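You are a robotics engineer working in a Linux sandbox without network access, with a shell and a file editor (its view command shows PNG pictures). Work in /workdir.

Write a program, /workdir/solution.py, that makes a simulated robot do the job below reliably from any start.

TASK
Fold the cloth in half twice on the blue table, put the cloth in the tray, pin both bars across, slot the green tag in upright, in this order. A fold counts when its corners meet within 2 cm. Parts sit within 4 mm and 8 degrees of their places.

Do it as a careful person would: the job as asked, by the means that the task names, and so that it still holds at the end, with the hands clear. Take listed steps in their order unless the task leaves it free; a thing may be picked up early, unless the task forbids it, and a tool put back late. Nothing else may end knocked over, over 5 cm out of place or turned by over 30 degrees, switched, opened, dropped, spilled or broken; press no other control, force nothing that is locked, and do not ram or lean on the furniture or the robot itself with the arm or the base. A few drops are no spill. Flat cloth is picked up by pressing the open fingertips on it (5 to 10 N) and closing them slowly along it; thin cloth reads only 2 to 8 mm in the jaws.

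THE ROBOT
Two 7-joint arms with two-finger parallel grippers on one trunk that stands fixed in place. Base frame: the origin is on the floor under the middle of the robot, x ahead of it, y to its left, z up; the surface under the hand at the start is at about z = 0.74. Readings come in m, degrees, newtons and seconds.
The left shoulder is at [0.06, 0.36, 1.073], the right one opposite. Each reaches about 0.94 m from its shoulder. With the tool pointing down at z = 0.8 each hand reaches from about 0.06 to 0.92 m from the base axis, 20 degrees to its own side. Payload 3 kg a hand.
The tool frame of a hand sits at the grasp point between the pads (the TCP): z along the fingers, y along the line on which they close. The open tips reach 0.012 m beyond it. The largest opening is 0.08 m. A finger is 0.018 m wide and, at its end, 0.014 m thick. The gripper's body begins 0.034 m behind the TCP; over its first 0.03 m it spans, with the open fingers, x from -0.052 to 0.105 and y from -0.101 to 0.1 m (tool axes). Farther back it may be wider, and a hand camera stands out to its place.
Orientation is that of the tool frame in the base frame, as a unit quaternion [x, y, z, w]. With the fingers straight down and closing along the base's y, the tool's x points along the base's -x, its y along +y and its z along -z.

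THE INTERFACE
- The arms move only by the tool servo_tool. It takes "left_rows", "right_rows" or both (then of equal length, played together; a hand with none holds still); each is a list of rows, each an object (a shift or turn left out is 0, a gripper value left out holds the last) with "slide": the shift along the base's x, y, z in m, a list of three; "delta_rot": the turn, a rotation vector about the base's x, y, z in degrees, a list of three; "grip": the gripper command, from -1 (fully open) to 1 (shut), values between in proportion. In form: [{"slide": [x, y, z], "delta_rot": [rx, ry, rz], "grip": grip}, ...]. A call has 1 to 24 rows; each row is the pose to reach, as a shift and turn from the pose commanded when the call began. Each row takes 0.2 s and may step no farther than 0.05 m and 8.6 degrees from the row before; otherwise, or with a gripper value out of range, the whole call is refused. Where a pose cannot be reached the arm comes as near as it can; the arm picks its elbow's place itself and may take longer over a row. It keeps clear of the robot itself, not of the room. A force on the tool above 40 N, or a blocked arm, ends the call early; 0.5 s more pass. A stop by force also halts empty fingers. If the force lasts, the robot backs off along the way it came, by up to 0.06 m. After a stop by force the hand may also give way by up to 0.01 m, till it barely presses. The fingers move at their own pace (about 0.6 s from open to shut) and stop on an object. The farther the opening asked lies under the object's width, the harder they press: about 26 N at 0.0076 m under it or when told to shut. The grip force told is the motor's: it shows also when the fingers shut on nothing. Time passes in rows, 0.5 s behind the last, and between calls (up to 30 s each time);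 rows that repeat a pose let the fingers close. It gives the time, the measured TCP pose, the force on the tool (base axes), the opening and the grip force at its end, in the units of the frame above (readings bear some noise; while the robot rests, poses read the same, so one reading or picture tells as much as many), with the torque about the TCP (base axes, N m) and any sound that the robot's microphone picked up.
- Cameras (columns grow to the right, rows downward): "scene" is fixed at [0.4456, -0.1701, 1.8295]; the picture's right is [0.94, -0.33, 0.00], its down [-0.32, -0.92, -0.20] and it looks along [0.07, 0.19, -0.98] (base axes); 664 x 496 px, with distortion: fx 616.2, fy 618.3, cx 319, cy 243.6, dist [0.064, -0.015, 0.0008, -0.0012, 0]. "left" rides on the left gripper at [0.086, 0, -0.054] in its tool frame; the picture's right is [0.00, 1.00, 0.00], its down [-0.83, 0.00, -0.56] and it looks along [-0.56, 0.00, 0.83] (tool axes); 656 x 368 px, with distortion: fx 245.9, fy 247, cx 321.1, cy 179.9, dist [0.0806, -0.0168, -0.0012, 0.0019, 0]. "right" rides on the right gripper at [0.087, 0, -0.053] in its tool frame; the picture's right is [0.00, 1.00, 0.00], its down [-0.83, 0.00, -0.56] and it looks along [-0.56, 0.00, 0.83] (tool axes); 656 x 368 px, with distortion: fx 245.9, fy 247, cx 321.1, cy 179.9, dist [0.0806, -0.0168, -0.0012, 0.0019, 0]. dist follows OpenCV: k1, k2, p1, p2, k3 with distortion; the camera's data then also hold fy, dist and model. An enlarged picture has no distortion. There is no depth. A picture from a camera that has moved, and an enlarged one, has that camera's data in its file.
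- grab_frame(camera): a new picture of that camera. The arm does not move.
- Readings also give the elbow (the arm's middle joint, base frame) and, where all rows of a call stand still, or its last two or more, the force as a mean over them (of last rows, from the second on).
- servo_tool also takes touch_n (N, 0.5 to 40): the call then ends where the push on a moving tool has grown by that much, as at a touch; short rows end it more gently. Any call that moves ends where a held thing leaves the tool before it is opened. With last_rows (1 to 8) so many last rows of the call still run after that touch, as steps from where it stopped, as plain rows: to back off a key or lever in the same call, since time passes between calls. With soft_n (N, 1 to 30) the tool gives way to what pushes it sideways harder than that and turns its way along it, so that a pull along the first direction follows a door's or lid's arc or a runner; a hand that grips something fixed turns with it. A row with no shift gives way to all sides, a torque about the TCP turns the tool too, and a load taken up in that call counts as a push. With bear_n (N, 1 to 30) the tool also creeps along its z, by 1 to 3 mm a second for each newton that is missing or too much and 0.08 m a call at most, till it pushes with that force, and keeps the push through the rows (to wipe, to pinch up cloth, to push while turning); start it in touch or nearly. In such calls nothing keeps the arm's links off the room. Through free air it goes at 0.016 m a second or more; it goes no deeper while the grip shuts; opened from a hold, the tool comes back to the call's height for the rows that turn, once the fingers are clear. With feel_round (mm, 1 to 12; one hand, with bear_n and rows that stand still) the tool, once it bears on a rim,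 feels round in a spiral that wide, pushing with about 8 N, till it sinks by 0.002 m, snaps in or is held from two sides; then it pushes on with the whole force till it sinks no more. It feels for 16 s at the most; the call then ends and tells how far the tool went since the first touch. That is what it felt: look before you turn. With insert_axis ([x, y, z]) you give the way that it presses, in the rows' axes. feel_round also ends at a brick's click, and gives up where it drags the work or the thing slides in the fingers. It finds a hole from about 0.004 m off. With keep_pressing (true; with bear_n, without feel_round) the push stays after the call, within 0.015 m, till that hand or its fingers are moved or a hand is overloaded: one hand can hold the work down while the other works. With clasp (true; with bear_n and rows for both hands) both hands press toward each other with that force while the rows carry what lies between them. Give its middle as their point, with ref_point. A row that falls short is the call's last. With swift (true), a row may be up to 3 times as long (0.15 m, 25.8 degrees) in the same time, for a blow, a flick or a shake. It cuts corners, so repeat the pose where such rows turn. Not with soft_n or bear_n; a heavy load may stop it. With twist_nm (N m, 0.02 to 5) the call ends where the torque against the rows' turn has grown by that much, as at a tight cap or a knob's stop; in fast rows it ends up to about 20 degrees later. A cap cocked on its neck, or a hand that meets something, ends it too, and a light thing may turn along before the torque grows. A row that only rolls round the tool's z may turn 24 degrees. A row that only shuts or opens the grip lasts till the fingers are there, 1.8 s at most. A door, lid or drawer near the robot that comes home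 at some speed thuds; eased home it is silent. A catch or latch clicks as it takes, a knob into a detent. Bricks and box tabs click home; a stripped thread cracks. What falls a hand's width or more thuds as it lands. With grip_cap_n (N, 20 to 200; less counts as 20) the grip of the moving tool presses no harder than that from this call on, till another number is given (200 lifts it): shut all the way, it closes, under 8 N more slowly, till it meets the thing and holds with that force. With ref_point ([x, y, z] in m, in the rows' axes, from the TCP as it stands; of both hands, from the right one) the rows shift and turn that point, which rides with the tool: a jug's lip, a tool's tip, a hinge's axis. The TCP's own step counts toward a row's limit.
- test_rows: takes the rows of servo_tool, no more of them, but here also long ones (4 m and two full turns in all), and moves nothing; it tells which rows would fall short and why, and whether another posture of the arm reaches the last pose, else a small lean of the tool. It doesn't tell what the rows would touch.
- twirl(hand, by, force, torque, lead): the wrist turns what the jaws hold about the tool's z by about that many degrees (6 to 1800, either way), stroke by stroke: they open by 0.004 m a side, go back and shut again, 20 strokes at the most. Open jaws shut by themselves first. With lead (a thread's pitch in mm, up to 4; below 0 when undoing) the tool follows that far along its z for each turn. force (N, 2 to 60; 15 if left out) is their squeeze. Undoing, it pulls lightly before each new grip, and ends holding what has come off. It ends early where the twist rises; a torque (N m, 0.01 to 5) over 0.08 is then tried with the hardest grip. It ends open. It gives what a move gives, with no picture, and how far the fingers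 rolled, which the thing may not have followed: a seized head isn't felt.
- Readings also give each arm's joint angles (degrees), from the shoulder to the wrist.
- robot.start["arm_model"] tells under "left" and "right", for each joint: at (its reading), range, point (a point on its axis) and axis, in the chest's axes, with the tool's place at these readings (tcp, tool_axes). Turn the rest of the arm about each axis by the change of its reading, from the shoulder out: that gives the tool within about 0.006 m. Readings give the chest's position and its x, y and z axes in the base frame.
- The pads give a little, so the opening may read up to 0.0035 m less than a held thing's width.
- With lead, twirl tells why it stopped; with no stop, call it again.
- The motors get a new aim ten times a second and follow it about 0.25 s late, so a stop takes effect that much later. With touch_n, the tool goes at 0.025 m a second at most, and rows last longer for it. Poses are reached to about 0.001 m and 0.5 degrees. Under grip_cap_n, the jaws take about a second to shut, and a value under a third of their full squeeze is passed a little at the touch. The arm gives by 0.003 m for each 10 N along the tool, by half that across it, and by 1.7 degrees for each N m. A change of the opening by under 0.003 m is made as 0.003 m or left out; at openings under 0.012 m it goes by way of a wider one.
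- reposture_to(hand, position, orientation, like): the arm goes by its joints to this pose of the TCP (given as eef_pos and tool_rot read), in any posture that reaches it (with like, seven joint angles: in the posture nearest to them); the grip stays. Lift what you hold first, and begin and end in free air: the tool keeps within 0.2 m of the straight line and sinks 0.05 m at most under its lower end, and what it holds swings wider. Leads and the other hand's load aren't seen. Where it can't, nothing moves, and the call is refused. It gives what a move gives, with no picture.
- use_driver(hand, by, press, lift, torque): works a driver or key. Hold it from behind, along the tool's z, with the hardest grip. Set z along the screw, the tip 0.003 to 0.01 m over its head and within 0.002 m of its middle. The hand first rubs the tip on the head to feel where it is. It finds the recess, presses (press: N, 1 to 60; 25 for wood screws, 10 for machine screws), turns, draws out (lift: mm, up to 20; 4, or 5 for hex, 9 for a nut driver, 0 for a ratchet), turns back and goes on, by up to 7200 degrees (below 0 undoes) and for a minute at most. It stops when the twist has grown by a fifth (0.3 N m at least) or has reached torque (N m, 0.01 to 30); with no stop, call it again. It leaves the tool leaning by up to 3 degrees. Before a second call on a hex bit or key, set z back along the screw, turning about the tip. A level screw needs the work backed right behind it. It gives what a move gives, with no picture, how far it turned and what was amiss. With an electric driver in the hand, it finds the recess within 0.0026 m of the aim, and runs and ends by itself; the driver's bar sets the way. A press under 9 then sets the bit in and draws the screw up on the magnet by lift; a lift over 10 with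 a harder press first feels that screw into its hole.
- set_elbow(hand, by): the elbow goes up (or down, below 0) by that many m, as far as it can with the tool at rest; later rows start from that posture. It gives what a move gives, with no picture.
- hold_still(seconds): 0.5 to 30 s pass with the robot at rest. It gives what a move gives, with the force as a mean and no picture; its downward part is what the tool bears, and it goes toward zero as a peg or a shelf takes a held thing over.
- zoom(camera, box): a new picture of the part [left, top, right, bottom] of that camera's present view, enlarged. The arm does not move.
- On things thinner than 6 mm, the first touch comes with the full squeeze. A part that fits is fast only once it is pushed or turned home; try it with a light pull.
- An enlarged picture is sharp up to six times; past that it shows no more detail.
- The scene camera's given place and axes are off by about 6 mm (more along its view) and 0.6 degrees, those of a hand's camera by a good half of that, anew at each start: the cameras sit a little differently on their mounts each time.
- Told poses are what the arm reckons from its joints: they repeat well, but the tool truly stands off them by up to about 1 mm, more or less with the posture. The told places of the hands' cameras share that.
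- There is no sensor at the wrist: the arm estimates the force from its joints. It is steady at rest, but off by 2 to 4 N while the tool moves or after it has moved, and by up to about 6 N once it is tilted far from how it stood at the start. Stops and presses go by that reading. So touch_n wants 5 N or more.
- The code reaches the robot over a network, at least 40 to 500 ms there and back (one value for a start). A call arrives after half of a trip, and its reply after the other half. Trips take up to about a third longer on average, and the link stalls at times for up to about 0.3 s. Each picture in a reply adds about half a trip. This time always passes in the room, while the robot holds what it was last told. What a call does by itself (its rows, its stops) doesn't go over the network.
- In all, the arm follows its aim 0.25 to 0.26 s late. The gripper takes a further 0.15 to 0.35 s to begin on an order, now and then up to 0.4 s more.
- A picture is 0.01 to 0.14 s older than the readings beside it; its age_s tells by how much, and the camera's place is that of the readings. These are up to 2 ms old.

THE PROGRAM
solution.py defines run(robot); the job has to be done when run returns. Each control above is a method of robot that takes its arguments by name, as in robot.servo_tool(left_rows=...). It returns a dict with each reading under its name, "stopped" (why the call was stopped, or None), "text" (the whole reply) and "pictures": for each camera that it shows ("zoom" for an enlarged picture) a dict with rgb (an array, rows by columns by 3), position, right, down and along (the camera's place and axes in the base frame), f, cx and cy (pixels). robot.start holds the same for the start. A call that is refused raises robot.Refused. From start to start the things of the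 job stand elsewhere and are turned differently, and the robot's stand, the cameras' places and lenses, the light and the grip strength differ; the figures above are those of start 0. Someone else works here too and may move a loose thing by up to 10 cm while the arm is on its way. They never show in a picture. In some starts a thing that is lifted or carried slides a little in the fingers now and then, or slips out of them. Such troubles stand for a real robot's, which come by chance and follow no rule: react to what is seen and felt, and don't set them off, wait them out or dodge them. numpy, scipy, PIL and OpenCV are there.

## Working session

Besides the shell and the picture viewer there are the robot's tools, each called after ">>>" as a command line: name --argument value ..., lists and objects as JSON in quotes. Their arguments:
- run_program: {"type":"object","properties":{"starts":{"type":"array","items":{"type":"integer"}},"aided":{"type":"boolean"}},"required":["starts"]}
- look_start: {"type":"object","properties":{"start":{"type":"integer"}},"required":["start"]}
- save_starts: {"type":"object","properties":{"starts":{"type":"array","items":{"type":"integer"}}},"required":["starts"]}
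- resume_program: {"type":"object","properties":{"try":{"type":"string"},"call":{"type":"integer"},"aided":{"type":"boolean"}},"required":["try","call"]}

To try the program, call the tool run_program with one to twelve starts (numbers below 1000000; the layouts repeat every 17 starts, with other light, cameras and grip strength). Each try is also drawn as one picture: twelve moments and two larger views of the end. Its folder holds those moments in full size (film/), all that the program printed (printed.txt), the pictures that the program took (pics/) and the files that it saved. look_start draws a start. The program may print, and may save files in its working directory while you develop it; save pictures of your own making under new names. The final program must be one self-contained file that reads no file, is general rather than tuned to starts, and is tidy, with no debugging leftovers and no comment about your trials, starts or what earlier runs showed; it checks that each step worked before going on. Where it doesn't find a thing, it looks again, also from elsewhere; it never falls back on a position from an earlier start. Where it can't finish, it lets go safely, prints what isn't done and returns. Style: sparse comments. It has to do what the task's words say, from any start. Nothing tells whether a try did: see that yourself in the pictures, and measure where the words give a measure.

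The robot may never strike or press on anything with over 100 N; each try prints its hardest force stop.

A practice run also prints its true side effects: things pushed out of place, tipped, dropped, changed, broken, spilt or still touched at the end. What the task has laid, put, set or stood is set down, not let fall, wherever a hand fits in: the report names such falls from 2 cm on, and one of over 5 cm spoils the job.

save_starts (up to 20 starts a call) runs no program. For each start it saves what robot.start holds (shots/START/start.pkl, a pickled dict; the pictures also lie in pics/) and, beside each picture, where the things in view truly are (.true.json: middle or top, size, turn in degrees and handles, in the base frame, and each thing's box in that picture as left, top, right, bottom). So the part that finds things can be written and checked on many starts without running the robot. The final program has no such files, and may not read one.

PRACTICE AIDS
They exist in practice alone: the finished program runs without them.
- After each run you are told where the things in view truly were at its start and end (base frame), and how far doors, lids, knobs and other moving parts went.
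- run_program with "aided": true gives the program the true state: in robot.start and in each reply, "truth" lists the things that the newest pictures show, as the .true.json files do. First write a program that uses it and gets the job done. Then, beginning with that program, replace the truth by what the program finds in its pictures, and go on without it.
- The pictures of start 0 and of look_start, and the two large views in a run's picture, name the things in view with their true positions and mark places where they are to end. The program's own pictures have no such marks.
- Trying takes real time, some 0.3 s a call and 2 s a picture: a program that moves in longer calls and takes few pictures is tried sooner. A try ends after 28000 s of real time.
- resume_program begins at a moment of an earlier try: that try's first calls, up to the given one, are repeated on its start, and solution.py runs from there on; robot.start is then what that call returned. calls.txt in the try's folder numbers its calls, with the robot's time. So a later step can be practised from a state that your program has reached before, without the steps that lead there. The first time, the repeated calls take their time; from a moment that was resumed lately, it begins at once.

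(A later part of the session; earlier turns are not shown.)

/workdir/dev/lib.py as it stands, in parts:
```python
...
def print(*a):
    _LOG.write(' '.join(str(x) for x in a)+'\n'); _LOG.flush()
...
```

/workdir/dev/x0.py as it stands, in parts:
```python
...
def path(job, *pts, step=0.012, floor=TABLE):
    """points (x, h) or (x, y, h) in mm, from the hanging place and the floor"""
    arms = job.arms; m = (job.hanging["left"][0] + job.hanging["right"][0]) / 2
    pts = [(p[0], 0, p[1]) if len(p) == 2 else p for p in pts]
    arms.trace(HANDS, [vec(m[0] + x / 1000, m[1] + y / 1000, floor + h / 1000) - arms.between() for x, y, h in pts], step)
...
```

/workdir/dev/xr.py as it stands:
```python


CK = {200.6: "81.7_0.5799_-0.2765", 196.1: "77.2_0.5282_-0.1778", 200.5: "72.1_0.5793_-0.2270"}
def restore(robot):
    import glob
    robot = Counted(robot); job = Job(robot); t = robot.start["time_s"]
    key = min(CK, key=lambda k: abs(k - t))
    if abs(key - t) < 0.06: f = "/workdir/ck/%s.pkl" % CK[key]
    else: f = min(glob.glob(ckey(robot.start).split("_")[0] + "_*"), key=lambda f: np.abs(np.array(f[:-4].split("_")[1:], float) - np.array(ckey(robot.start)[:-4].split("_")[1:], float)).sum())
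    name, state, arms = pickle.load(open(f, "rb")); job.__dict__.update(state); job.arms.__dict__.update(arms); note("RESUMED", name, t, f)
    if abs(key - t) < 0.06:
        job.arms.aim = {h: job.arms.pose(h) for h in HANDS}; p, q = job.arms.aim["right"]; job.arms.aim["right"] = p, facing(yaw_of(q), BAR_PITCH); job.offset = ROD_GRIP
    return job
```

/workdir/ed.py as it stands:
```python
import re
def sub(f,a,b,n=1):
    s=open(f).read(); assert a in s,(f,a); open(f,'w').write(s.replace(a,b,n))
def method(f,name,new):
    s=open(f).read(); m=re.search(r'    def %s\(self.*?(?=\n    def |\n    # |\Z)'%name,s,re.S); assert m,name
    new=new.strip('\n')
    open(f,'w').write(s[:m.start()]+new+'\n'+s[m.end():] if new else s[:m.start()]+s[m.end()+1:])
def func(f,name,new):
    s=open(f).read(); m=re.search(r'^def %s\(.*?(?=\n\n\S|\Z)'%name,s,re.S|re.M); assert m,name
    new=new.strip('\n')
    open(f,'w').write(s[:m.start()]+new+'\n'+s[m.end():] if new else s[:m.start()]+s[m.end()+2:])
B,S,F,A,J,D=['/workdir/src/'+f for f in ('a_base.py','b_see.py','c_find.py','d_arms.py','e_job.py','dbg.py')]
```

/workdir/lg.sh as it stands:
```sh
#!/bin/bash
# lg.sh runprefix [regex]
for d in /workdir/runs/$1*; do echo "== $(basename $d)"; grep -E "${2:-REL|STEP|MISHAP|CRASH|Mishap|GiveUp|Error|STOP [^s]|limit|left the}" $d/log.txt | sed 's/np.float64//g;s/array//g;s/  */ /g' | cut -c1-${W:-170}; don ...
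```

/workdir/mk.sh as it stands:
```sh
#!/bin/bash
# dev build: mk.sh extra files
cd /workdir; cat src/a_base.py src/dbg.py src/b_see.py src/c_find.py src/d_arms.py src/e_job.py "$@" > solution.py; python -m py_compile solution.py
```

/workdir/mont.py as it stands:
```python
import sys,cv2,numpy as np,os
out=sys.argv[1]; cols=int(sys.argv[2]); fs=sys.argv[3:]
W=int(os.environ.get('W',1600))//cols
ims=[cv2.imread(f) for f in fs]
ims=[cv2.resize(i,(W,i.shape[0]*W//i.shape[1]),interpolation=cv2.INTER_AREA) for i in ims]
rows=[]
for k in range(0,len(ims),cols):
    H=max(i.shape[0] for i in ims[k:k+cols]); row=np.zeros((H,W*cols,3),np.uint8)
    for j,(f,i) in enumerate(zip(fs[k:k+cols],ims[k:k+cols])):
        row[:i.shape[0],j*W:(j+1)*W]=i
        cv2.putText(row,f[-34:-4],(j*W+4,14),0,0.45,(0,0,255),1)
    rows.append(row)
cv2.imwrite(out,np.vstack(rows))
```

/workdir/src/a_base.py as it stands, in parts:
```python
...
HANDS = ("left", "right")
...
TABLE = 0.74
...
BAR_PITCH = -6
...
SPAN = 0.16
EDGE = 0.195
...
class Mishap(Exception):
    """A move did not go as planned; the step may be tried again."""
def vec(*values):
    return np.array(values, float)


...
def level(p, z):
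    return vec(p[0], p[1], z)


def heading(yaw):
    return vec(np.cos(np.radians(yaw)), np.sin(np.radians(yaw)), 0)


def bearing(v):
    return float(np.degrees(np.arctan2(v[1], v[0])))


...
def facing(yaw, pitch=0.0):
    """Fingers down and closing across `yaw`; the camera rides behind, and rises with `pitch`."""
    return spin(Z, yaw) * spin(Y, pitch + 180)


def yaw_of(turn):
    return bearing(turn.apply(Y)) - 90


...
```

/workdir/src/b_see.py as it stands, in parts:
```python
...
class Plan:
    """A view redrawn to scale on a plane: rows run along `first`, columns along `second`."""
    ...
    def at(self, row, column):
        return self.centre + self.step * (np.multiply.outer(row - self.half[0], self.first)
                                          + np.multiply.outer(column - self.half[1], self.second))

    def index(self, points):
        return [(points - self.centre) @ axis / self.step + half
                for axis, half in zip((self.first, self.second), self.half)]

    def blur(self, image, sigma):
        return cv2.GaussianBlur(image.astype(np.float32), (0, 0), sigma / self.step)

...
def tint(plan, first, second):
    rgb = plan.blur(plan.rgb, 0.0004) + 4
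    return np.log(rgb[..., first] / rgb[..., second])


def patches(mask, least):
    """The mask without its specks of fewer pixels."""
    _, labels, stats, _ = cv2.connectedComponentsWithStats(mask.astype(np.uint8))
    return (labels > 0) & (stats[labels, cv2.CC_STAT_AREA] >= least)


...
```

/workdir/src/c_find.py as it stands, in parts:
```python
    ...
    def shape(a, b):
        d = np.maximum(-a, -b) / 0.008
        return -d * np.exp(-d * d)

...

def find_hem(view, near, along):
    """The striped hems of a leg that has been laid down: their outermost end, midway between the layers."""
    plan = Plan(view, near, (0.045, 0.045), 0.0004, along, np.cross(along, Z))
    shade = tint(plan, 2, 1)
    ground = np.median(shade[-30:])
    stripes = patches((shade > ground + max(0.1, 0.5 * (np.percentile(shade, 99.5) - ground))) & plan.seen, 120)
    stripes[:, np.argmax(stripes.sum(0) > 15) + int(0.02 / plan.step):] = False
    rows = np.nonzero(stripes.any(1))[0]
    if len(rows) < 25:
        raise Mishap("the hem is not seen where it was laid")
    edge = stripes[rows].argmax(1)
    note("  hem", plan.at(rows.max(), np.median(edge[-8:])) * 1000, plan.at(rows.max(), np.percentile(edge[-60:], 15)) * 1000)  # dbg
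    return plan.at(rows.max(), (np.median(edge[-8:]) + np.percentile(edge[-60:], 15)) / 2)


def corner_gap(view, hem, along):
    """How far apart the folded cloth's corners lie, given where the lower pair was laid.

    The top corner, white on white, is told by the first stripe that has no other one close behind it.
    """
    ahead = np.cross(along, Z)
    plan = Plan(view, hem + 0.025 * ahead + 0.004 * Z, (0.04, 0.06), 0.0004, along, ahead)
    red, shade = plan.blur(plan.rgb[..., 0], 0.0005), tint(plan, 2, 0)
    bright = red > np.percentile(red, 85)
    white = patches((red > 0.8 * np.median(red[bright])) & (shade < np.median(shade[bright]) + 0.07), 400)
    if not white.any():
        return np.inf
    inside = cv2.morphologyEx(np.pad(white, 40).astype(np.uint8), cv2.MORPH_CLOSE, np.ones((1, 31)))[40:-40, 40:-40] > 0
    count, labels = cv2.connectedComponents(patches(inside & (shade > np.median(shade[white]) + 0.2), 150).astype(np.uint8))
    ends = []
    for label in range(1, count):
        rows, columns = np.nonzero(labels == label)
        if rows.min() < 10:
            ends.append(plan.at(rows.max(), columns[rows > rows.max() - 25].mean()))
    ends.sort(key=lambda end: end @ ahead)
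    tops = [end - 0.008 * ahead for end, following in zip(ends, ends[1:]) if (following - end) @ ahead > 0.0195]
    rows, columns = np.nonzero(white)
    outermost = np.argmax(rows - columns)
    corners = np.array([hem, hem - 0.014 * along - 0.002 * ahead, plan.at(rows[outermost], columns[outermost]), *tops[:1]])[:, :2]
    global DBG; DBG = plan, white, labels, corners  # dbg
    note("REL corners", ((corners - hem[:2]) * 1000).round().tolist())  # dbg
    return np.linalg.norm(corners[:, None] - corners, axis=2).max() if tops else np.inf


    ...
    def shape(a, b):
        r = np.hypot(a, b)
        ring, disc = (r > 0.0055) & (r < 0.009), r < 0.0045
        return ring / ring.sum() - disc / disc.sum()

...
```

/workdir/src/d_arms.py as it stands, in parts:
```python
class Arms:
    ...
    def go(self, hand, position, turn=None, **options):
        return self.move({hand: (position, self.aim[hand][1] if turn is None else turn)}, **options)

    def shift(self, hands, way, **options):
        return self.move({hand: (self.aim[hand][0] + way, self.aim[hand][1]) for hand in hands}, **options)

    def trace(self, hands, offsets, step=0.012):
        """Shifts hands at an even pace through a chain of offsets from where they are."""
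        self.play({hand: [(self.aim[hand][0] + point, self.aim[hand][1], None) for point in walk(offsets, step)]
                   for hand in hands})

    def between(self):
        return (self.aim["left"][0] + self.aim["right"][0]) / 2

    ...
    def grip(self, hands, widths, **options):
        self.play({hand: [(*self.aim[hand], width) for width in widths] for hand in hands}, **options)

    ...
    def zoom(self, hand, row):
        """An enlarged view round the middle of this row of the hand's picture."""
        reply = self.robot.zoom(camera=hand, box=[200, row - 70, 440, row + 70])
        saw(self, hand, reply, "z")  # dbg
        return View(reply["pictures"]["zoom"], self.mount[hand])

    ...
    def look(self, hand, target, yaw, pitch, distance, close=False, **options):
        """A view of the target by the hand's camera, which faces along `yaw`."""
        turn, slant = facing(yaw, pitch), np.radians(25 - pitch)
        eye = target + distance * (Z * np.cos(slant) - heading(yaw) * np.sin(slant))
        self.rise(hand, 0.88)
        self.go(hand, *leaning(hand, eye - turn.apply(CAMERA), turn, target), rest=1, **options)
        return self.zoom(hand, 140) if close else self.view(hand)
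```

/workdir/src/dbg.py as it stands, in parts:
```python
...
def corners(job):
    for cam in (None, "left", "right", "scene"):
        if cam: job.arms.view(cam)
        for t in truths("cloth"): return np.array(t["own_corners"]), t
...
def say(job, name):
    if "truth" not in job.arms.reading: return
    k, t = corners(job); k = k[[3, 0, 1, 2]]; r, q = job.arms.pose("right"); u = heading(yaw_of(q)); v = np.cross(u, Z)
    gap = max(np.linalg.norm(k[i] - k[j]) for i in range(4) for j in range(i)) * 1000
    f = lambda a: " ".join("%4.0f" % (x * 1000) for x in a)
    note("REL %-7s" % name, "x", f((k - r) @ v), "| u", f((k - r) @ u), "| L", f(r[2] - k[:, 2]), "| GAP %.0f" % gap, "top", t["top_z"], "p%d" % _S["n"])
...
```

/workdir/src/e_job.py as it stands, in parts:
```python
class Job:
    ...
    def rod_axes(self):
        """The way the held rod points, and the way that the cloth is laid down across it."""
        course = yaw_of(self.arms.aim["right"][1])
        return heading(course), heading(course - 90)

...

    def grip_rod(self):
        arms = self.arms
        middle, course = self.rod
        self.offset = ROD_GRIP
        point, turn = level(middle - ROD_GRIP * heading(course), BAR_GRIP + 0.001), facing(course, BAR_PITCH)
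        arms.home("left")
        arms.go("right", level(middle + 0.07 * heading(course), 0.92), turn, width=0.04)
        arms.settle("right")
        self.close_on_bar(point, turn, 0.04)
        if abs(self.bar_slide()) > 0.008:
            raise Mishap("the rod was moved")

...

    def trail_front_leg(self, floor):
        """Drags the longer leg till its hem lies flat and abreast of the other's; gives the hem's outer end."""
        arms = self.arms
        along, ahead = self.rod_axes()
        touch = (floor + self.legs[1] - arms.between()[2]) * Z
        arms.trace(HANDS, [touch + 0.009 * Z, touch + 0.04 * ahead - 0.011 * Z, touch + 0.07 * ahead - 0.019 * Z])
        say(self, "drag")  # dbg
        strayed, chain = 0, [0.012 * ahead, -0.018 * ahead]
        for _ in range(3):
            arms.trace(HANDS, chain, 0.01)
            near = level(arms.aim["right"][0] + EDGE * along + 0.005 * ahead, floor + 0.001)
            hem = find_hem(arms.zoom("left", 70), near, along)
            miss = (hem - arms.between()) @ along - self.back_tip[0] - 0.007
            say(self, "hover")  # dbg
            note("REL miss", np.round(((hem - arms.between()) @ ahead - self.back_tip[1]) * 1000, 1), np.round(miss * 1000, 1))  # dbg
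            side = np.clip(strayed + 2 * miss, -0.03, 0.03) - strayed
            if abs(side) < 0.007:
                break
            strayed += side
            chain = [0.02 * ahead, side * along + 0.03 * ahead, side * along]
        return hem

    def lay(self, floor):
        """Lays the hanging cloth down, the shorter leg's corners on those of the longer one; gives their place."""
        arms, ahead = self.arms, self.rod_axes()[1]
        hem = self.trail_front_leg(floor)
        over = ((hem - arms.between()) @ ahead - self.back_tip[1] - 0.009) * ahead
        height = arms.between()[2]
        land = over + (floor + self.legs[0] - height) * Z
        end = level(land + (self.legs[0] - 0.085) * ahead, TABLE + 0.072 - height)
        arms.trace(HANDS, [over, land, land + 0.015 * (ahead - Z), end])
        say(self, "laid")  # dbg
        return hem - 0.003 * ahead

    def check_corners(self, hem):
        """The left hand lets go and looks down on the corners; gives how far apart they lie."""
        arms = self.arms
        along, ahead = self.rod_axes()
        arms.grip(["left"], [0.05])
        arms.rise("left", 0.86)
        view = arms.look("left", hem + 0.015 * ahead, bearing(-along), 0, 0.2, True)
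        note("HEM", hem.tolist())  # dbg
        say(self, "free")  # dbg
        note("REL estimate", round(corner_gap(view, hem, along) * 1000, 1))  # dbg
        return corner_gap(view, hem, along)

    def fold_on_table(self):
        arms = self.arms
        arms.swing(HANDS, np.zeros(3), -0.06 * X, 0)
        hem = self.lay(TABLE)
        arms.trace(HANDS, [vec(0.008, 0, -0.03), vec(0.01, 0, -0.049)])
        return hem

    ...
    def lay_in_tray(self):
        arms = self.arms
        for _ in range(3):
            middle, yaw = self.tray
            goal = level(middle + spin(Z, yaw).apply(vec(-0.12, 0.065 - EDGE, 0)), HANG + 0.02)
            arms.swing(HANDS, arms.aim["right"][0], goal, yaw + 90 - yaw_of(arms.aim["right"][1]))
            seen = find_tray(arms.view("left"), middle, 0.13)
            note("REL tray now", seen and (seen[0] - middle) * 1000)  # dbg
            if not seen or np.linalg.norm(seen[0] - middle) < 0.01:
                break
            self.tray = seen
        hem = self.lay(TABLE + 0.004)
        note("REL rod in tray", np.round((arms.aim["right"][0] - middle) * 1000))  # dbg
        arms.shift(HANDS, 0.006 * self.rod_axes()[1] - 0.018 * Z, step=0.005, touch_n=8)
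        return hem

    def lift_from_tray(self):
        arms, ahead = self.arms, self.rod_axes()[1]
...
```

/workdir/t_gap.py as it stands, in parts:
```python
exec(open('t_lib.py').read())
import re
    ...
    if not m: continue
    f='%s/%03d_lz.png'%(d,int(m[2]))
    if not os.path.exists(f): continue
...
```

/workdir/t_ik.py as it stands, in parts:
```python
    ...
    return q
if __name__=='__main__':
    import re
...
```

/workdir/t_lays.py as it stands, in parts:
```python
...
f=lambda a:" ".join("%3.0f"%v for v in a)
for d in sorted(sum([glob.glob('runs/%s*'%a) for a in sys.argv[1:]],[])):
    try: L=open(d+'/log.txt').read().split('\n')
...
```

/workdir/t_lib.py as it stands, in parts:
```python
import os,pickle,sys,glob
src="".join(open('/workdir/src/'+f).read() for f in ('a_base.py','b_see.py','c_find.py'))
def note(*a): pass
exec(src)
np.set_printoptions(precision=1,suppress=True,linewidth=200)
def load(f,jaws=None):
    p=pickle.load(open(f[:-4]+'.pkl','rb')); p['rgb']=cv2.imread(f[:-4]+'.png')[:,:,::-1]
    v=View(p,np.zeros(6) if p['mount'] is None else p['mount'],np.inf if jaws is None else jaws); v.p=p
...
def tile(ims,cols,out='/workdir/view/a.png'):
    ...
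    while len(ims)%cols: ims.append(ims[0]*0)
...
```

```bash
cd /workdir && ls runs/091_start43 runs/091_start43/film | tr '\n' ' '; W=1500 python3 mont.py view/b.png 3 runs/091_start43/004_lz.png runs/091_start43/005_lz.png $(ls runs/091_start43/film/* | tail -1); tail -8 runs/091_start43/log.txt | cut -c1-200; head -30 dev/e35.py
```

```text
runs/091_start43: 001_l.pkl 001_l.png 002_lz.pkl 002_lz.png 003_lz.pkl 003_lz.png 004_lz.pkl 004_lz.png 005_lz.pkl 005_lz.png calls.txt film film.png log.txt pics printed.txt solution.py  runs/091_start43/film: 00_0s.png 01_16s.png 02_37s.png 03_48s.png 04_72s.png 05_87s.png 06_106s.png 07_121s.png 08_151s.png 09_168s.png 10_201s.png 11_221s.png  212.3 REL C       x  -30  -26   17   16 | u  199  196  188  199 | L  136  151  179  183 | GAP 66 top 0.976 p4
 212.3 REL back [196.2 -26.6]
 215.5   mv l [430.5 -58.7 995.7] w80.0 F[ 0 -2  2] J[ 29   5  19 125   4  45 -45] | r [ 430.3 -217.9  964.9] w21.5 F[0 0 1] J[ 24 -18  -4 156   7  40 -76] 
 218.5   mv l [500.9 -58.6 934.4] w80.0 F[0 1 1] J[ 27  19  16 117  -1  41 -47] | r [ 500.1 -218.1  904.3] w21.5 F[ 0 -1  1] J[ 24   2  -7 146  12  32 -82] 
 218.5 REL drag    x  -31  -26   16   15 | u  199  196  188  198 | L  136  151  179  182 | GAP 65 top 0.915 p4
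 220.2   mv l [482.3 -58.8 934.8] w80.0 F[1 0 2] J[ 27  17  17 120   0  40 -46] | r [ 481.9 -218.1  904.7] w21.5 F[ 0 -1  1] J[ 24  -1  -6 149  11  31 -82] 
 220.2   pic 005_lz
 220.2 CRASH , line 1433, in fold_on_table |     hem = self.lay(TABLE) |   File "solution.py", line 1207, in lay |     hem = self.trail_front_leg(floor) |   File "solution.py", line 1193, in trail_fro
def relay2(b,g,O,rod):
    k=KK(b)
    y=rod[1]+g('dy',-0.01)+mid(b)[1]-k[:,1].mean()
    swing(b,V(O[0]+0.555,y,0.885),g('dyaw',0),speed=0.02); rep1(b,'hang1',True)
    drape(b,H,-EX,0.15,0.762)
    b.grips(H,[G(0.04)]*2); shift(b,Z*0.1,step=0.025); k=rep1(b,'over'); return k
def line(b,d,pts,step=0.012,hs=H):
    S={h:b.cmd[h] for h in hs}; z0=b.cmd[hs[-1]][0][2]; P=np.array([(0,z0)]+list(pts)); s=np.r_[0,np.cumsum(np.linalg.norm(np.diff(P,axis=0),axis=1))]
    n=int(np.ceil(s[-1]/step)); Q=[(np.interp(t,s,P[:,0]),np.interp(t,s,P[:,1])-z0) for t in np.arange(1,n+1)/n*s[-1]]
    b.play({h:[(p+d*x+Z*z,q,None) for x,z in Q] for h,(p,q) in S.items()})
def clamp(b,g,p,q):
    b.go('left',p+Z*0.04,q,grip=G(0.046)); b.go('left',p,step=0.015); b.grips(['left'],[G(0.036),G(0.03),1],grip_cap_n=g('cap',40))
def grab(b,g,rod,xl):
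    T={'left':(V(xl,rod[1],0.84),ori(-180)),'right':(flat(rod-EX*0.11,0.81),ori(0))}
    b.move(left=(flat(T['left'][0]+EY*0.1+EX*0.03,0.88),ori(-135)),right=(flat(T['right'][0]-EY*0.06,0.87),ori(30)),grip=G(0.046))
    b.move(**T); b.go('right',flat(T['right'][0],0.7555),step=0.02); b.grips(['right'],[1],grip_cap_n=200)
    up=g('up',0.04); b.go('right',flat(T['right'][0],0.7555+up),step=0.008); say(b,'raised')
    clamp(b,g,flat(T['left'][0],0.7555+up+g('dz',0.001)),ori(-180)); say(b,'held',pic='left')
def rodfold(b,g,O,rod,k):
    xl=g('xl',0.04); grab(b,g,rod,k[:,0].mean()-xl)
    shift(b,Z*(0.945-mid(b)[2]),step=0.012,hold=2); say(b,'hang',True); d=EX
    swing(b,V(O[0]+0.43,O[1]-0.16,0.945),90); k=say(b,'hang',True); hl=mid(b)[2]-k[:,2].min(); print('REL hl',hl)
    line(b,d,[(0,0.745+hl),(0.05,0.72+hl),(0.15,0.79),(0.18,0.79)]); say(b,'table')
    if g('rel',1):
        back=dict(b.cmd)
        line(b,d,[(0.012,0.772),(0.018,0.7595)],0.006); say(b,'down',pic='left')
        b.grips(['left'],[G(0.046)]); b.go('left',b.cmd['left'][0]+Z*0.09); say(b,'free',pic='left')
        line(b,-d,[(0.006,0.772),(0.018,0.79)],0.006,['right']); clamp(b,g,*back['left']); say(b,'again',pic='left')
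    line(b,-d,[(0.04,0.85),(0.11,0.92),(0.14,0.985)],0.016)
    m=mid(b)-b.cmd['left'][0]; x0=O[0]+0.447
```

View /workdir/view/b.png

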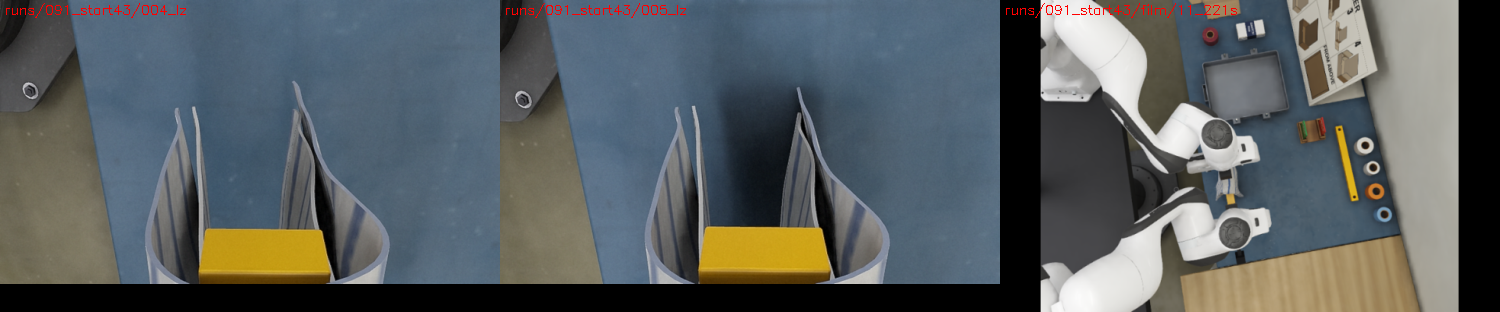

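```bash
cd /workdir && cat > t_hem.py <<'E'
exec(open('t_lib.py').read())
import re
def hovers(runs):
  for d in sorted(sum([glob.glob('runs/%s*'%a) for a in runs],[])):
    L=open(d+'/log.txt').read().split('\n'); back=None
    for i,l in enumerate(L):
      m=re.search(r'REL back \[(.*)\]',l)
      if m: back=np.array([float(x) for x in m[1].split()])/1000
      m=re.search(r'REL hover .* p(\d+)',l) or ('hem is not seen' in l and re.search(r'pic (\d+)',L[i-1]))
      if not m: continue
      f='%s/%03d_lz.png'%(d,int(m[1]))
      if not os.path.exists(f): continue
      v=load(f)
      if v.k is None or v.k[2:,2].min()<0.74: continue
      r,q=v.p['poses']['right']; along=heading(yaw_of(q)); ahead=np.cross(along,Z)
      floor=TABLE+0.004*(v.k[2:,2].min()>0.744)
      yield f[5:-7].replace('_start','/'),v,r,along,ahead,floor,back
if __name__=='__main__':
  ims=[]
  for name,v,r,along,ahead,floor,back in hovers(sys.argv[1:]):
    plan=Plan(v,level(r+EDGE*along+0.005*ahead,floor+0.001),(0.035,0.045),0.0004,along,ahead)
    im=np.ascontiguousarray(np.clip(plan.rgb*200/np.percentile(plan.rgb,98),0,255).astype(np.uint8))
    for p in v.k[2:]: a,b=plan.index(p); cv2.circle(im,(int(b),int(a)),2,(0,255,0),-1)
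    im=np.ascontiguousarray(im[::-1]); cv2.putText(im,name,(2,10),0,0.35,(255,255,0)); ims.append(im)
  print(len(ims)); tile(ims,7)
E
python3 t_hem.py 080 083 084 086 088 090
```

```text
45
```

View /workdir/view/a.png

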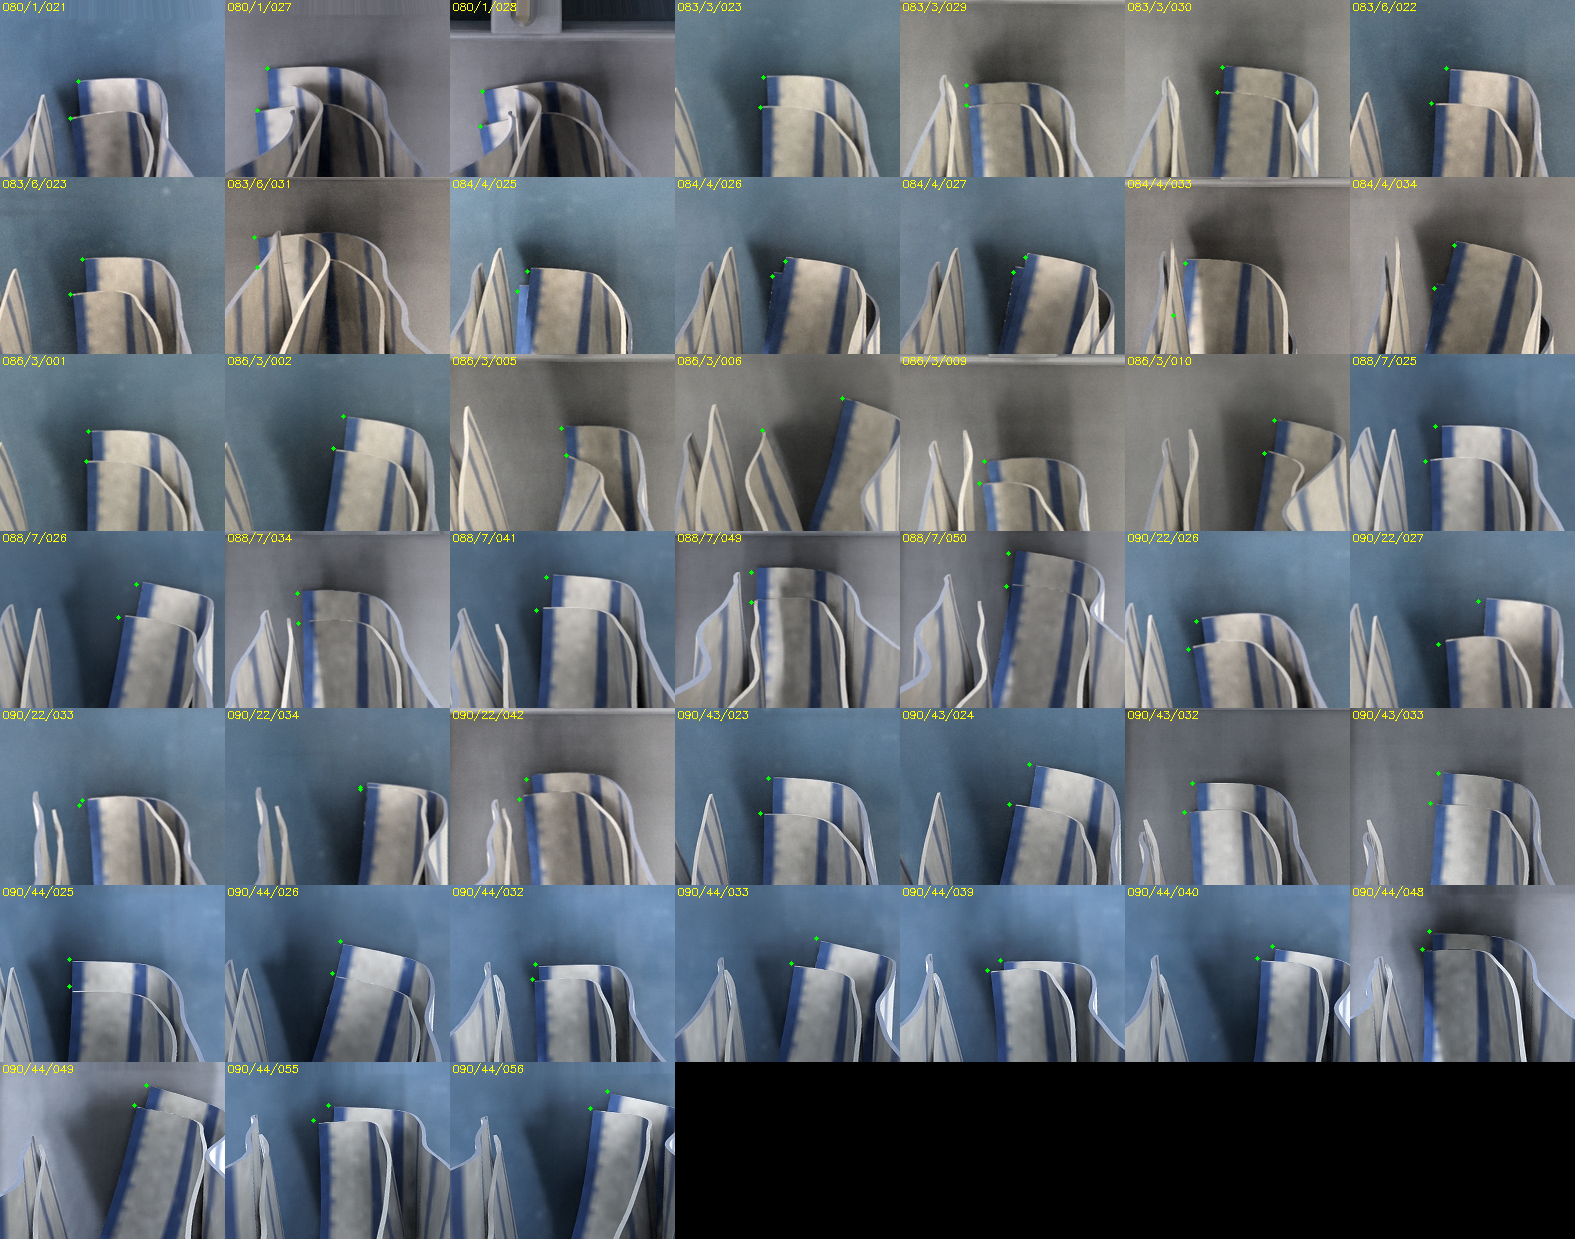

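```bash
cd /workdir && cat > t_hem2.py <<'E'
__name__='x'
exec(open('t_hem.py').read())
def find_hem2(view, near, along):
    """Both corners of a leg that has been laid down; each layer ends in a dark stripe with white beside it."""
    plan = Plan(view, near, (0.04, 0.055), 0.0004, along, np.cross(along, Z))
    blue, light = tint(plan, 2, 1), np.log(plan.blur(plan.rgb[..., 0], 0.0004) + 4)
    band = lambda image, first, last: np.mean([np.roll(image, -k, 1) for k in range(first, last)], axis=0)
    step = band(light, 3, 12) - band(light, -9, -3)
    beside = np.minimum(band(light, 3, 12), band(light, 14, 32)) - band(light, -9, -3)
    stripe = band(blue, -9, -3) - np.maximum(band(blue, 3, 32) + 0.1, np.median(blue[-20:]))
    found = patches((beside > 0.3) & (stripe > 0.07) & plan.seen, 40)
    found[:, -32:] = False
    rows = np.nonzero(found.any(1))[0]
    if len(rows) < 25:
        raise Mishap("the hem is not seen where it was laid")
    rise = np.gradient(light, axis=1)
    edge = np.array([first + rise[row, first:first + 9].argmax() for row, first in zip(rows, found[rows].argmax(1))])
    last = rows[rows > rows.max() - 60]
    global DBG; DBG = plan, found, rows, edge
    return plan.at(rows.max(), np.median(edge[-8:]) - 11),
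ims=[]
for name,v,r,along,ahead,floor,back in hovers(sys.argv[1:]):
    try: c=find_hem2(v,level(r+EDGE*along+0.005*ahead,floor+0.001),along)
    except Mishap: print(name,'FAIL'); continue
    plan,found,rows,edge=DBG
    im=np.ascontiguousarray(np.clip(plan.rgb*200/np.percentile(plan.rgb,98),0,255).astype(np.uint8)); im[found]=(255,255,0); im[rows,edge]=(255,0,0)
    for p in v.k[2:]: a,b=plan.index(p); cv2.circle(im,(int(b),int(a)),2,(0,255,0),-1)
    for p in c: a,b=plan.index(p); cv2.circle(im,(int(b),int(a)),4,(255,0,0),1)
    im=np.ascontiguousarray(im[::-1,30:-20]); cv2.putText(im,name,(2,10),0,0.35,(255,255,0)); ims.append(im)
tile(ims,7)
E
python3 t_hem2.py 083 084 086 088 090
```

```text
(no output)
```

View /workdir/view/a.png

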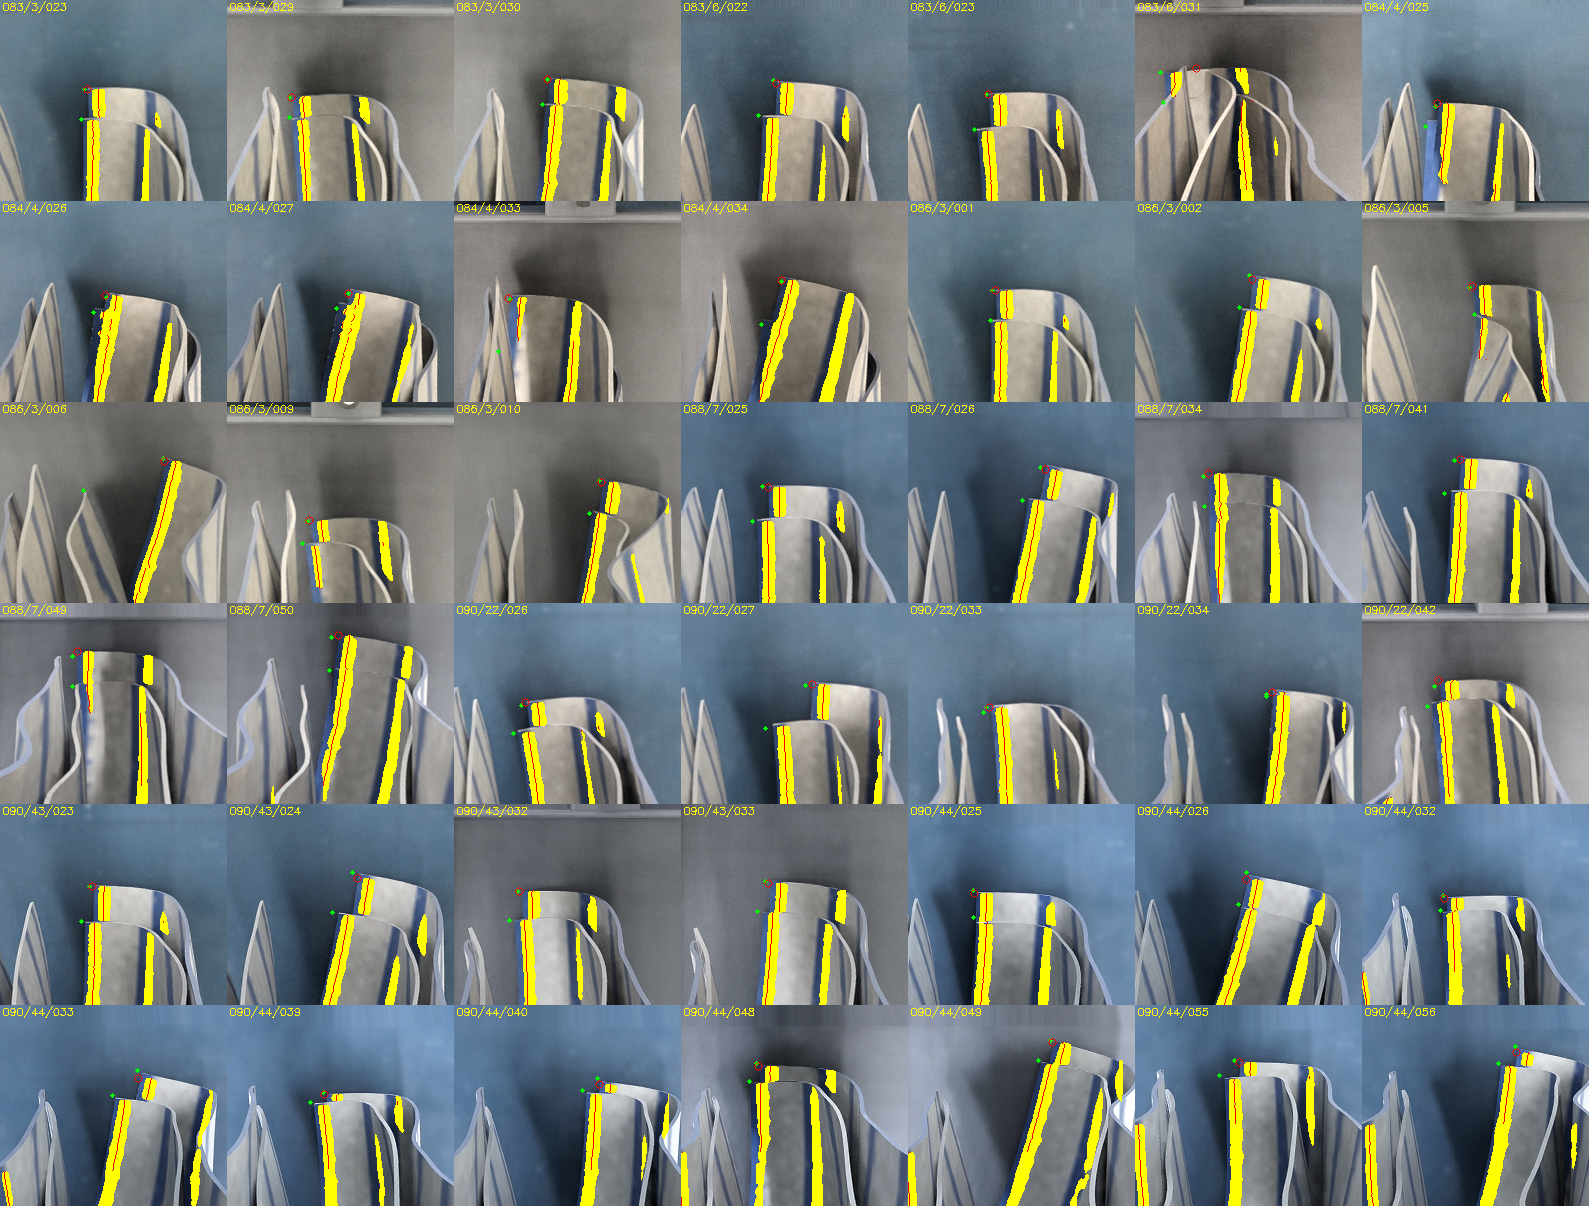

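```bash
cd /workdir && python3 - <<'E'
from ed import *
func(F,'find_hem','''
def find_hem(view, near, along):
    """Both corners of a leg that has been laid down; each layer ends in a dark stripe with white beside it."""
    def band(image, first, last):
        return np.mean([np.roll(image, -k, 1) for k in range(first, last)], axis=0)

    plan = Plan(view, near, (0.045, 0.06), 0.0004, along, np.cross(along, Z))
    blue, light = tint(plan, 2, 1), np.log(plan.blur(plan.rgb[..., 0], 0.0004) + 4)
    darker = np.minimum(band(light, 3, 12), band(light, 14, 32)) - band(light, -9, -3)
    bluer = band(blue, -9, -3) - np.maximum(band(blue, 3, 32) + 0.1, np.median(blue[-20:]))
    hems = patches((darker > 0.3) & (bluer > 0.07) & plan.seen, 30)
    hems[:, -32:] = False
    top = np.nonzero(hems.any(1))[0].max(initial=0)
    hems[:, :max(np.argmax(hems[max(top - 12, 0):].any(0)) - 50, 10)] = False
    rows = np.nonzero(hems.any(1))[0][-70:]
    if len(rows) < 40:
        raise Mishap("the hem is not seen where it was laid")
    rise = np.gradient(light, axis=1)
    edge = median_filter([k + rise[row, k:k + 9].argmax() for row, k in zip(rows, hems[rows].argmax(1))], 5)
    edge, rows = np.interp(np.arange(rows[0], top + 1), rows, edge).astype(int), np.arange(rows[0], top + 1)
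    # The upper layer's edge shows as a bright line across the stripe, or as a step in it.
    stripe = band(light, -9, -3)[rows, edge]
    marks = (stripe - median_filter(stripe, 15) + 0.1 * np.abs(np.gradient(edge)))[:-4]
    upper = marks.argmax() if marks.max() > 0.12 else len(rows) - 1
    note("  hem mark", round(marks.max(), 2))  # dbg
    return np.array([plan.at(rows[k] + 1, np.median(edge[max(k - 7, 0):k + shift]) - 11) for k, shift in ((len(rows) - 1, 0), (max(upper, 3), -2))])
''')
E
cat > t_hem2.py <<'E'
__name__='x'
exec(open('t_hem.py').read())
M=[]
def note(*a): M.append(a[-1])
ims=[];E=[]
for name,v,r,along,ahead,floor,back in hovers(sys.argv[1:]):
    near=level(r+EDGE*along+0.005*ahead,floor+0.001)
    try: c=find_hem(v,near,along)
    except Mishap: print(name,'FAIL'); continue
    e=np.array([(c[0]-v.k[3]),(c[1]-v.k[2])])@np.array([ahead,along]).T*1000; E.append(e.ravel())
    if np.abs(e).max()>3.5: print(name,e.round().ravel(),M[-1])
print(len(E),np.median(E,0),np.round(sorted(M),2))
E
python3 t_hem2.py 083 084 086 088 090
```

```text
083/6/031 [ 1.  2. -0. 12.] 3.48
084/4/025 [4. 9. 0. 1.] 0.06
084/4/026 [ 4.  7. -6. -5.] 0.55
084/4/027 [ 5.  6. -3. -8.] 0.5
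084/4/033 [  4.  22.  20. -16.] 2.77
084/4/034 [ 8. 18. -2. -5.] 0.13
086/3/006 [ 0. -1. 32. 12.] 0.08
088/7/049 [  2.   2.  23. -10.] 2.6
090/22/026 [ 2.  1. 23.  3.] 3.07
42 [ 1.1  0.2  0.5 -0.3] [0.1 0.1 0.1 0.1 0.1 0.1 0.4 0.4 0.4 0.5 0.5 0.6 0.6 0.6 0.6 0.7 0.8 0.8 0.9 0.9 0.9 0.9 1.  1.1 1.1 1.2 1.3 1.4 2.6 2.8 3.1 3.5 3.5 3.5 3.7 3.7 3.7 3.7 3.8 3.8 4.  4.9]
```

```bash
cd /workdir && python3 - <<'E'
from ed import *
sub(F,'''    hems[:, :max(np.argmax(hems[max(top - 12, 0):].any(0)) - 50, 10)] = False
''','''    hems[:, np.abs(np.arange(hems.shape[1]) - np.argmax(hems[max(top - 12, 0):].any(0)) + 10) > 45] = False
''')
sub(F,'''    return np.array([plan.at(rows[k] + 1, np.median(edge[max(k - 7, 0):k + shift]) - 11) for k, shift in ((len(rows) - 1, 0), (max(upper, 3), -2))])''',
'''    return np.array([plan.at(rows[k], np.median(edge[max(k - 7, 0):max(k - 1, 1)]) - 13) for k in (len(rows) - 1, upper)])''')
method(J,'trail_front_leg','''
    def trail_front_leg(self, floor):
        """Drags the longer leg till its hem lies flat and abreast of the other's; gives its two corners."""
        arms = self.arms
        along, ahead = self.rod_axes()
        touch = (floor + self.legs[1] - arms.between()[2]) * Z
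        arms.trace(HANDS, [touch + 0.009 * Z, touch + 0.04 * ahead - 0.011 * Z, touch + 0.07 * ahead - 0.019 * Z])
        say(self, "drag")  # dbg
        strayed, chain = 0, [0.012 * ahead, -0.018 * ahead]
        for _ in range(3):
            arms.trace(HANDS, chain, 0.01)
            near = level(arms.aim["right"][0] + EDGE * along + 0.005 * ahead, floor + 0.001)
            hem = find_hem(arms.zoom("left", 70), near, along)
            miss = (hem.mean(0) - arms.between()) @ along - self.back_tip[0]
            say(self, "hover")  # dbg
            note("REL miss", np.round(((hem.mean(0) - arms.between()) @ ahead - self.back_tip[1]) * 1000, 1), np.round(miss * 1000, 1), ((hem[0] - hem[1]) * 1000).round())  # dbg
            side = np.clip(strayed + 1.6 * miss, -0.03, 0.03) - strayed
            if abs(side) < 0.01:
                break
            strayed += side
            chain = [0.02 * ahead, side * along + 0.03 * ahead, side * along]
        return hem
''')
sub(J,"over = ((hem - arms.between()) @ ahead","over = ((hem.mean(0) - arms.between()) @ ahead")
sub(J,"        return hem - 0.003 * ahead\n","        return hem\n")
sub(J,'''arms.look("left", hem + 0.015 * ahead,''','''arms.look("left", hem[0] + 0.015 * ahead,''')
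sub(J,'''        arms.grip(["left"], [0.05])
        arms.rise("left", 0.86)
''','')
sub(J,'''"""The left hand lets go and looks down on the corners; gives how far apart they lie."""''','''"""The left hand looks down on the corners; gives how far apart they lie."""''')
sub(J,'''        arms.trace(HANDS, [vec(0.008, 0, -0.03), vec(0.01, 0, -0.049)])
''','''        self.unclamp()
        arms.trace(["right"], [vec(0.008, 0, -0.03), vec(0.01, 0, -0.049)])
''')
sub(J,'''step=0.005, touch_n=8)
        return hem
''','''step=0.005, touch_n=8)
        self.unclamp()
        return hem
''')
sub(J,'''    def grip_rod(self):''','''    def unclamp(self):
        self.arms.grip(["left"], [0.044])
        self.arms.rise("left", 0.87)

    def grip_rod(self):''')
sub(F,"plan = Plan(view, hem + 0.025 * ahead","plan = Plan(view, hem[0] + 0.025 * ahead")
sub(F,"np.array([hem, hem - 0.014 * along - 0.002 * ahead, plan.at","np.array([*hem, plan.at")
sub(F,"((corners - hem[:2]) * 1000)","((corners - hem[0][:2]) * 1000)")
E
python3 t_hem2.py 083 084 086 088 090
cat > dev/x3.py <<'E'


def run(robot):
    job = restore(robot); arms = job.arms; self = job
    try:
        along, ahead = self.rod_axes()
        arms.grip(["left"], [0.06, 0.06])
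        arms.go("left", arms.aim["right"][0] + (SPAN + 0.17) * along + 0.03 * Z, facing(bearing(-along), BAR_PITCH))
        arms.go("left", arms.aim["right"][0] + SPAN * along + 0.03 * Z, rest=2); arms.zoom("left", 100); say(job, "over")
        arms.shift(["left"], -0.026 * Z, step=0.013); arms.zoom("left", 100); say(job, "down")
        for w in (0.048, 0.04, 0.035, 0.031, 0.028, 0):
            arms.grip(["left"], [w, w], grip_cap_n=40); arms.zoom("left", 100); say(job, "w%.0f" % (w * 1000))
    except Exception:
        import traceback; note("CRASH", traceback.format_exc()[-400:].replace("\n", " | "))
E
./mk.sh dev/xr.py dev/x3.py
```

```text
083/6/031 [ 0.  1. -1. 13.] 0.11
084/4/025 [ 4.  9. -0.  1.] 0.06
084/4/026 [ 4.  7. -7. -6.] 0.55
084/4/027 [ 4.  6. -4. -9.] 0.5
084/4/033 [ 3. 21. -2.  0.] 0.08
084/4/034 [ 7. 17. -3. -5.] 0.13
086/3/006 [-1. -1. 31. 12.] 0.08
088/7/049 [ 1.  2.  1. -4.] 0.17
42 [ 0.3 -0.2 -0.3 -0.4] [0.1 0.1 0.1 0.1 0.1 0.1 0.1 0.1 0.2 0.3 0.4 0.4 0.4 0.5 0.5 0.5 0.6 0.6 0.6 0.7 0.7 0.7 0.8 0.8 0.8 0.8 0.8 0.8 0.8 0.9 0.9 0.9 0.9 1.  1.  1.1 1.1 1.1 1.2 1.3 1.4 1.5]
```

>>> resume_program --try "090_start43" --call 85 --aided true

```text
start 43: the program ran to its end; ended at 223 s after 18 calls; force stops 0; side effects: ks bar is still touched; ticking is still touched; picture: runs/092_start43/film.png
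truly, at the start (base frame, m): cloth middle [0.566, -0.136, 0.741], its own corners [[0.44, 0.057, 0.741], [0.424, -0.303, 0.742], [0.683, -0.323, 0.741], [0.699, 0.036, 0.741]], 100% lying open; blue table top [0.699, 0.315, 0.74], turned -90.0 degrees; tray top [0.595, 0.215, 0.744], turned -90.0 degrees; keeper bar middle [0.76, -0.18, 0.748], turned -87.0 degrees; keeper bar middle [0.876, -0.097, 0.748], turned -90.0 degrees; green tag middle [0.755, 0.03, 0.78], turned -90.0 degrees; tray middle [0.589, 0.215, 0.767], turned -90.0 degrees; leaflet middle [0.893, 0.325, 0.873], turned -90.0 degrees; swatch pad middle [0.65, 0.415, 0.752], turned -180.0 degrees; red tag middle [0.815, 0.03, 0.78], turned -90.0 degrees; binding roll middle [0.51, 0.415, 0.756], turned 90.0 degrees; brown mailer right inner wall middle [0.57, 0.513, 0.741], turned to 0.0 degrees (shut 90.0, open 0.0)
truly, at the end (base frame, m): cloth middle [0.491, -0.079, 0.889], its own corners [[0.473, -0.019, 0.813], [0.501, -0.029, 0.789], [0.5, -0.016, 0.786], [0.464, -0.019, 0.828]], 9% lying open; blue table top [0.699, 0.315, 0.74], turned -90.0 degrees; tray top [0.595, 0.215, 0.744], turned -90.0 degrees; keeper bar middle [0.491, -0.135, 0.957], turned -90.0 degrees; keeper bar middle [0.876, -0.097, 0.748], turned -90.0 degrees; green tag middle [0.755, 0.03, 0.78], turned -90.0 degrees; tray middle [0.589, 0.215, 0.767], turned -90.0 degrees; red tag middle [0.815, 0.03, 0.78], turned -90.0 degrees
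truly, parts that move: brown mailer right inner wall turns from 90 (shut) to 0 (open) degrees: 0 at the start, 0 to 0 on the way, 0 at the end; brown mailer right front ear turns from 90 (shut) to 0 (open) degrees: -0 at the start, -0 to -0 on the way, -0 at the end; brown mailer right wall top turns from 90 (shut) to 0 (open) degrees: 0 at the start, 0 to 0 on the way, 0 at the end; brown mailer right outer wall turns from 90 (shut) to 0 (open) degrees: 0 at the start, 0 to 0 on the way, 0 at the end; brown mailer front wall turns from 90 (shut) to 0 (open) degrees: 0 at the start, 0 to 0 on the way, 0 at the end; brown mailer right back ear turns from 90 (shut) to 0 (open) degrees: 0 at the start, 0 to 0 on the way, 0 at the end; brown mailer back wall turns from 90 (shut) to 0 (open) degrees: -0 at the start, -0 to -0 on the way, -0 at the end
```

```bash
cd /workdir; W=150 ./lg.sh 092 "REL|CRASH|MISH" | grep -v "corners"; W=1500 python3 mont.py view/b.png 4 runs/092_start43/00*_lz.png
```

```text
== 092_start43
 208.1 REL over x -30 -26 17 16 | u 200 197 189 200 | L 136 151 179 183 | GAP 66 top 0.976 p1
 209.9 REL down x -30 -26 17 16 | u 199 196 188 198 | L 136 151 179 183 | GAP 66 top 0.976 p2
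 212.0 REL w48 x -28 -24 16 16 | u 202 199 185 196 | L 136 151 179 183 | GAP 65 top 0.975 p3
 214.1 REL w40 x -28 -24 15 15 | u 204 201 184 195 | L 137 151 179 183 | GAP 64 top 0.974 p4
 215.9 REL w35 x -29 -24 14 13 | u 202 201 184 196 | L 137 151 178 183 | GAP 63 top 0.974 p5
 218.2 REL w31 x -28 -22 12 11 | u 202 200 185 196 | L 137 152 178 182 | GAP 60 top 0.975 p6
 220.3 REL w28 x -28 -23 10 10 | u 202 200 186 197 | L 136 152 178 182 | GAP 60 top 0.975 p7
 222.8 REL w0 x -27 -18 11 10 | u 200 200 189 202 | L 137 152 176 179 | GAP 56 top 0.975 p8
```

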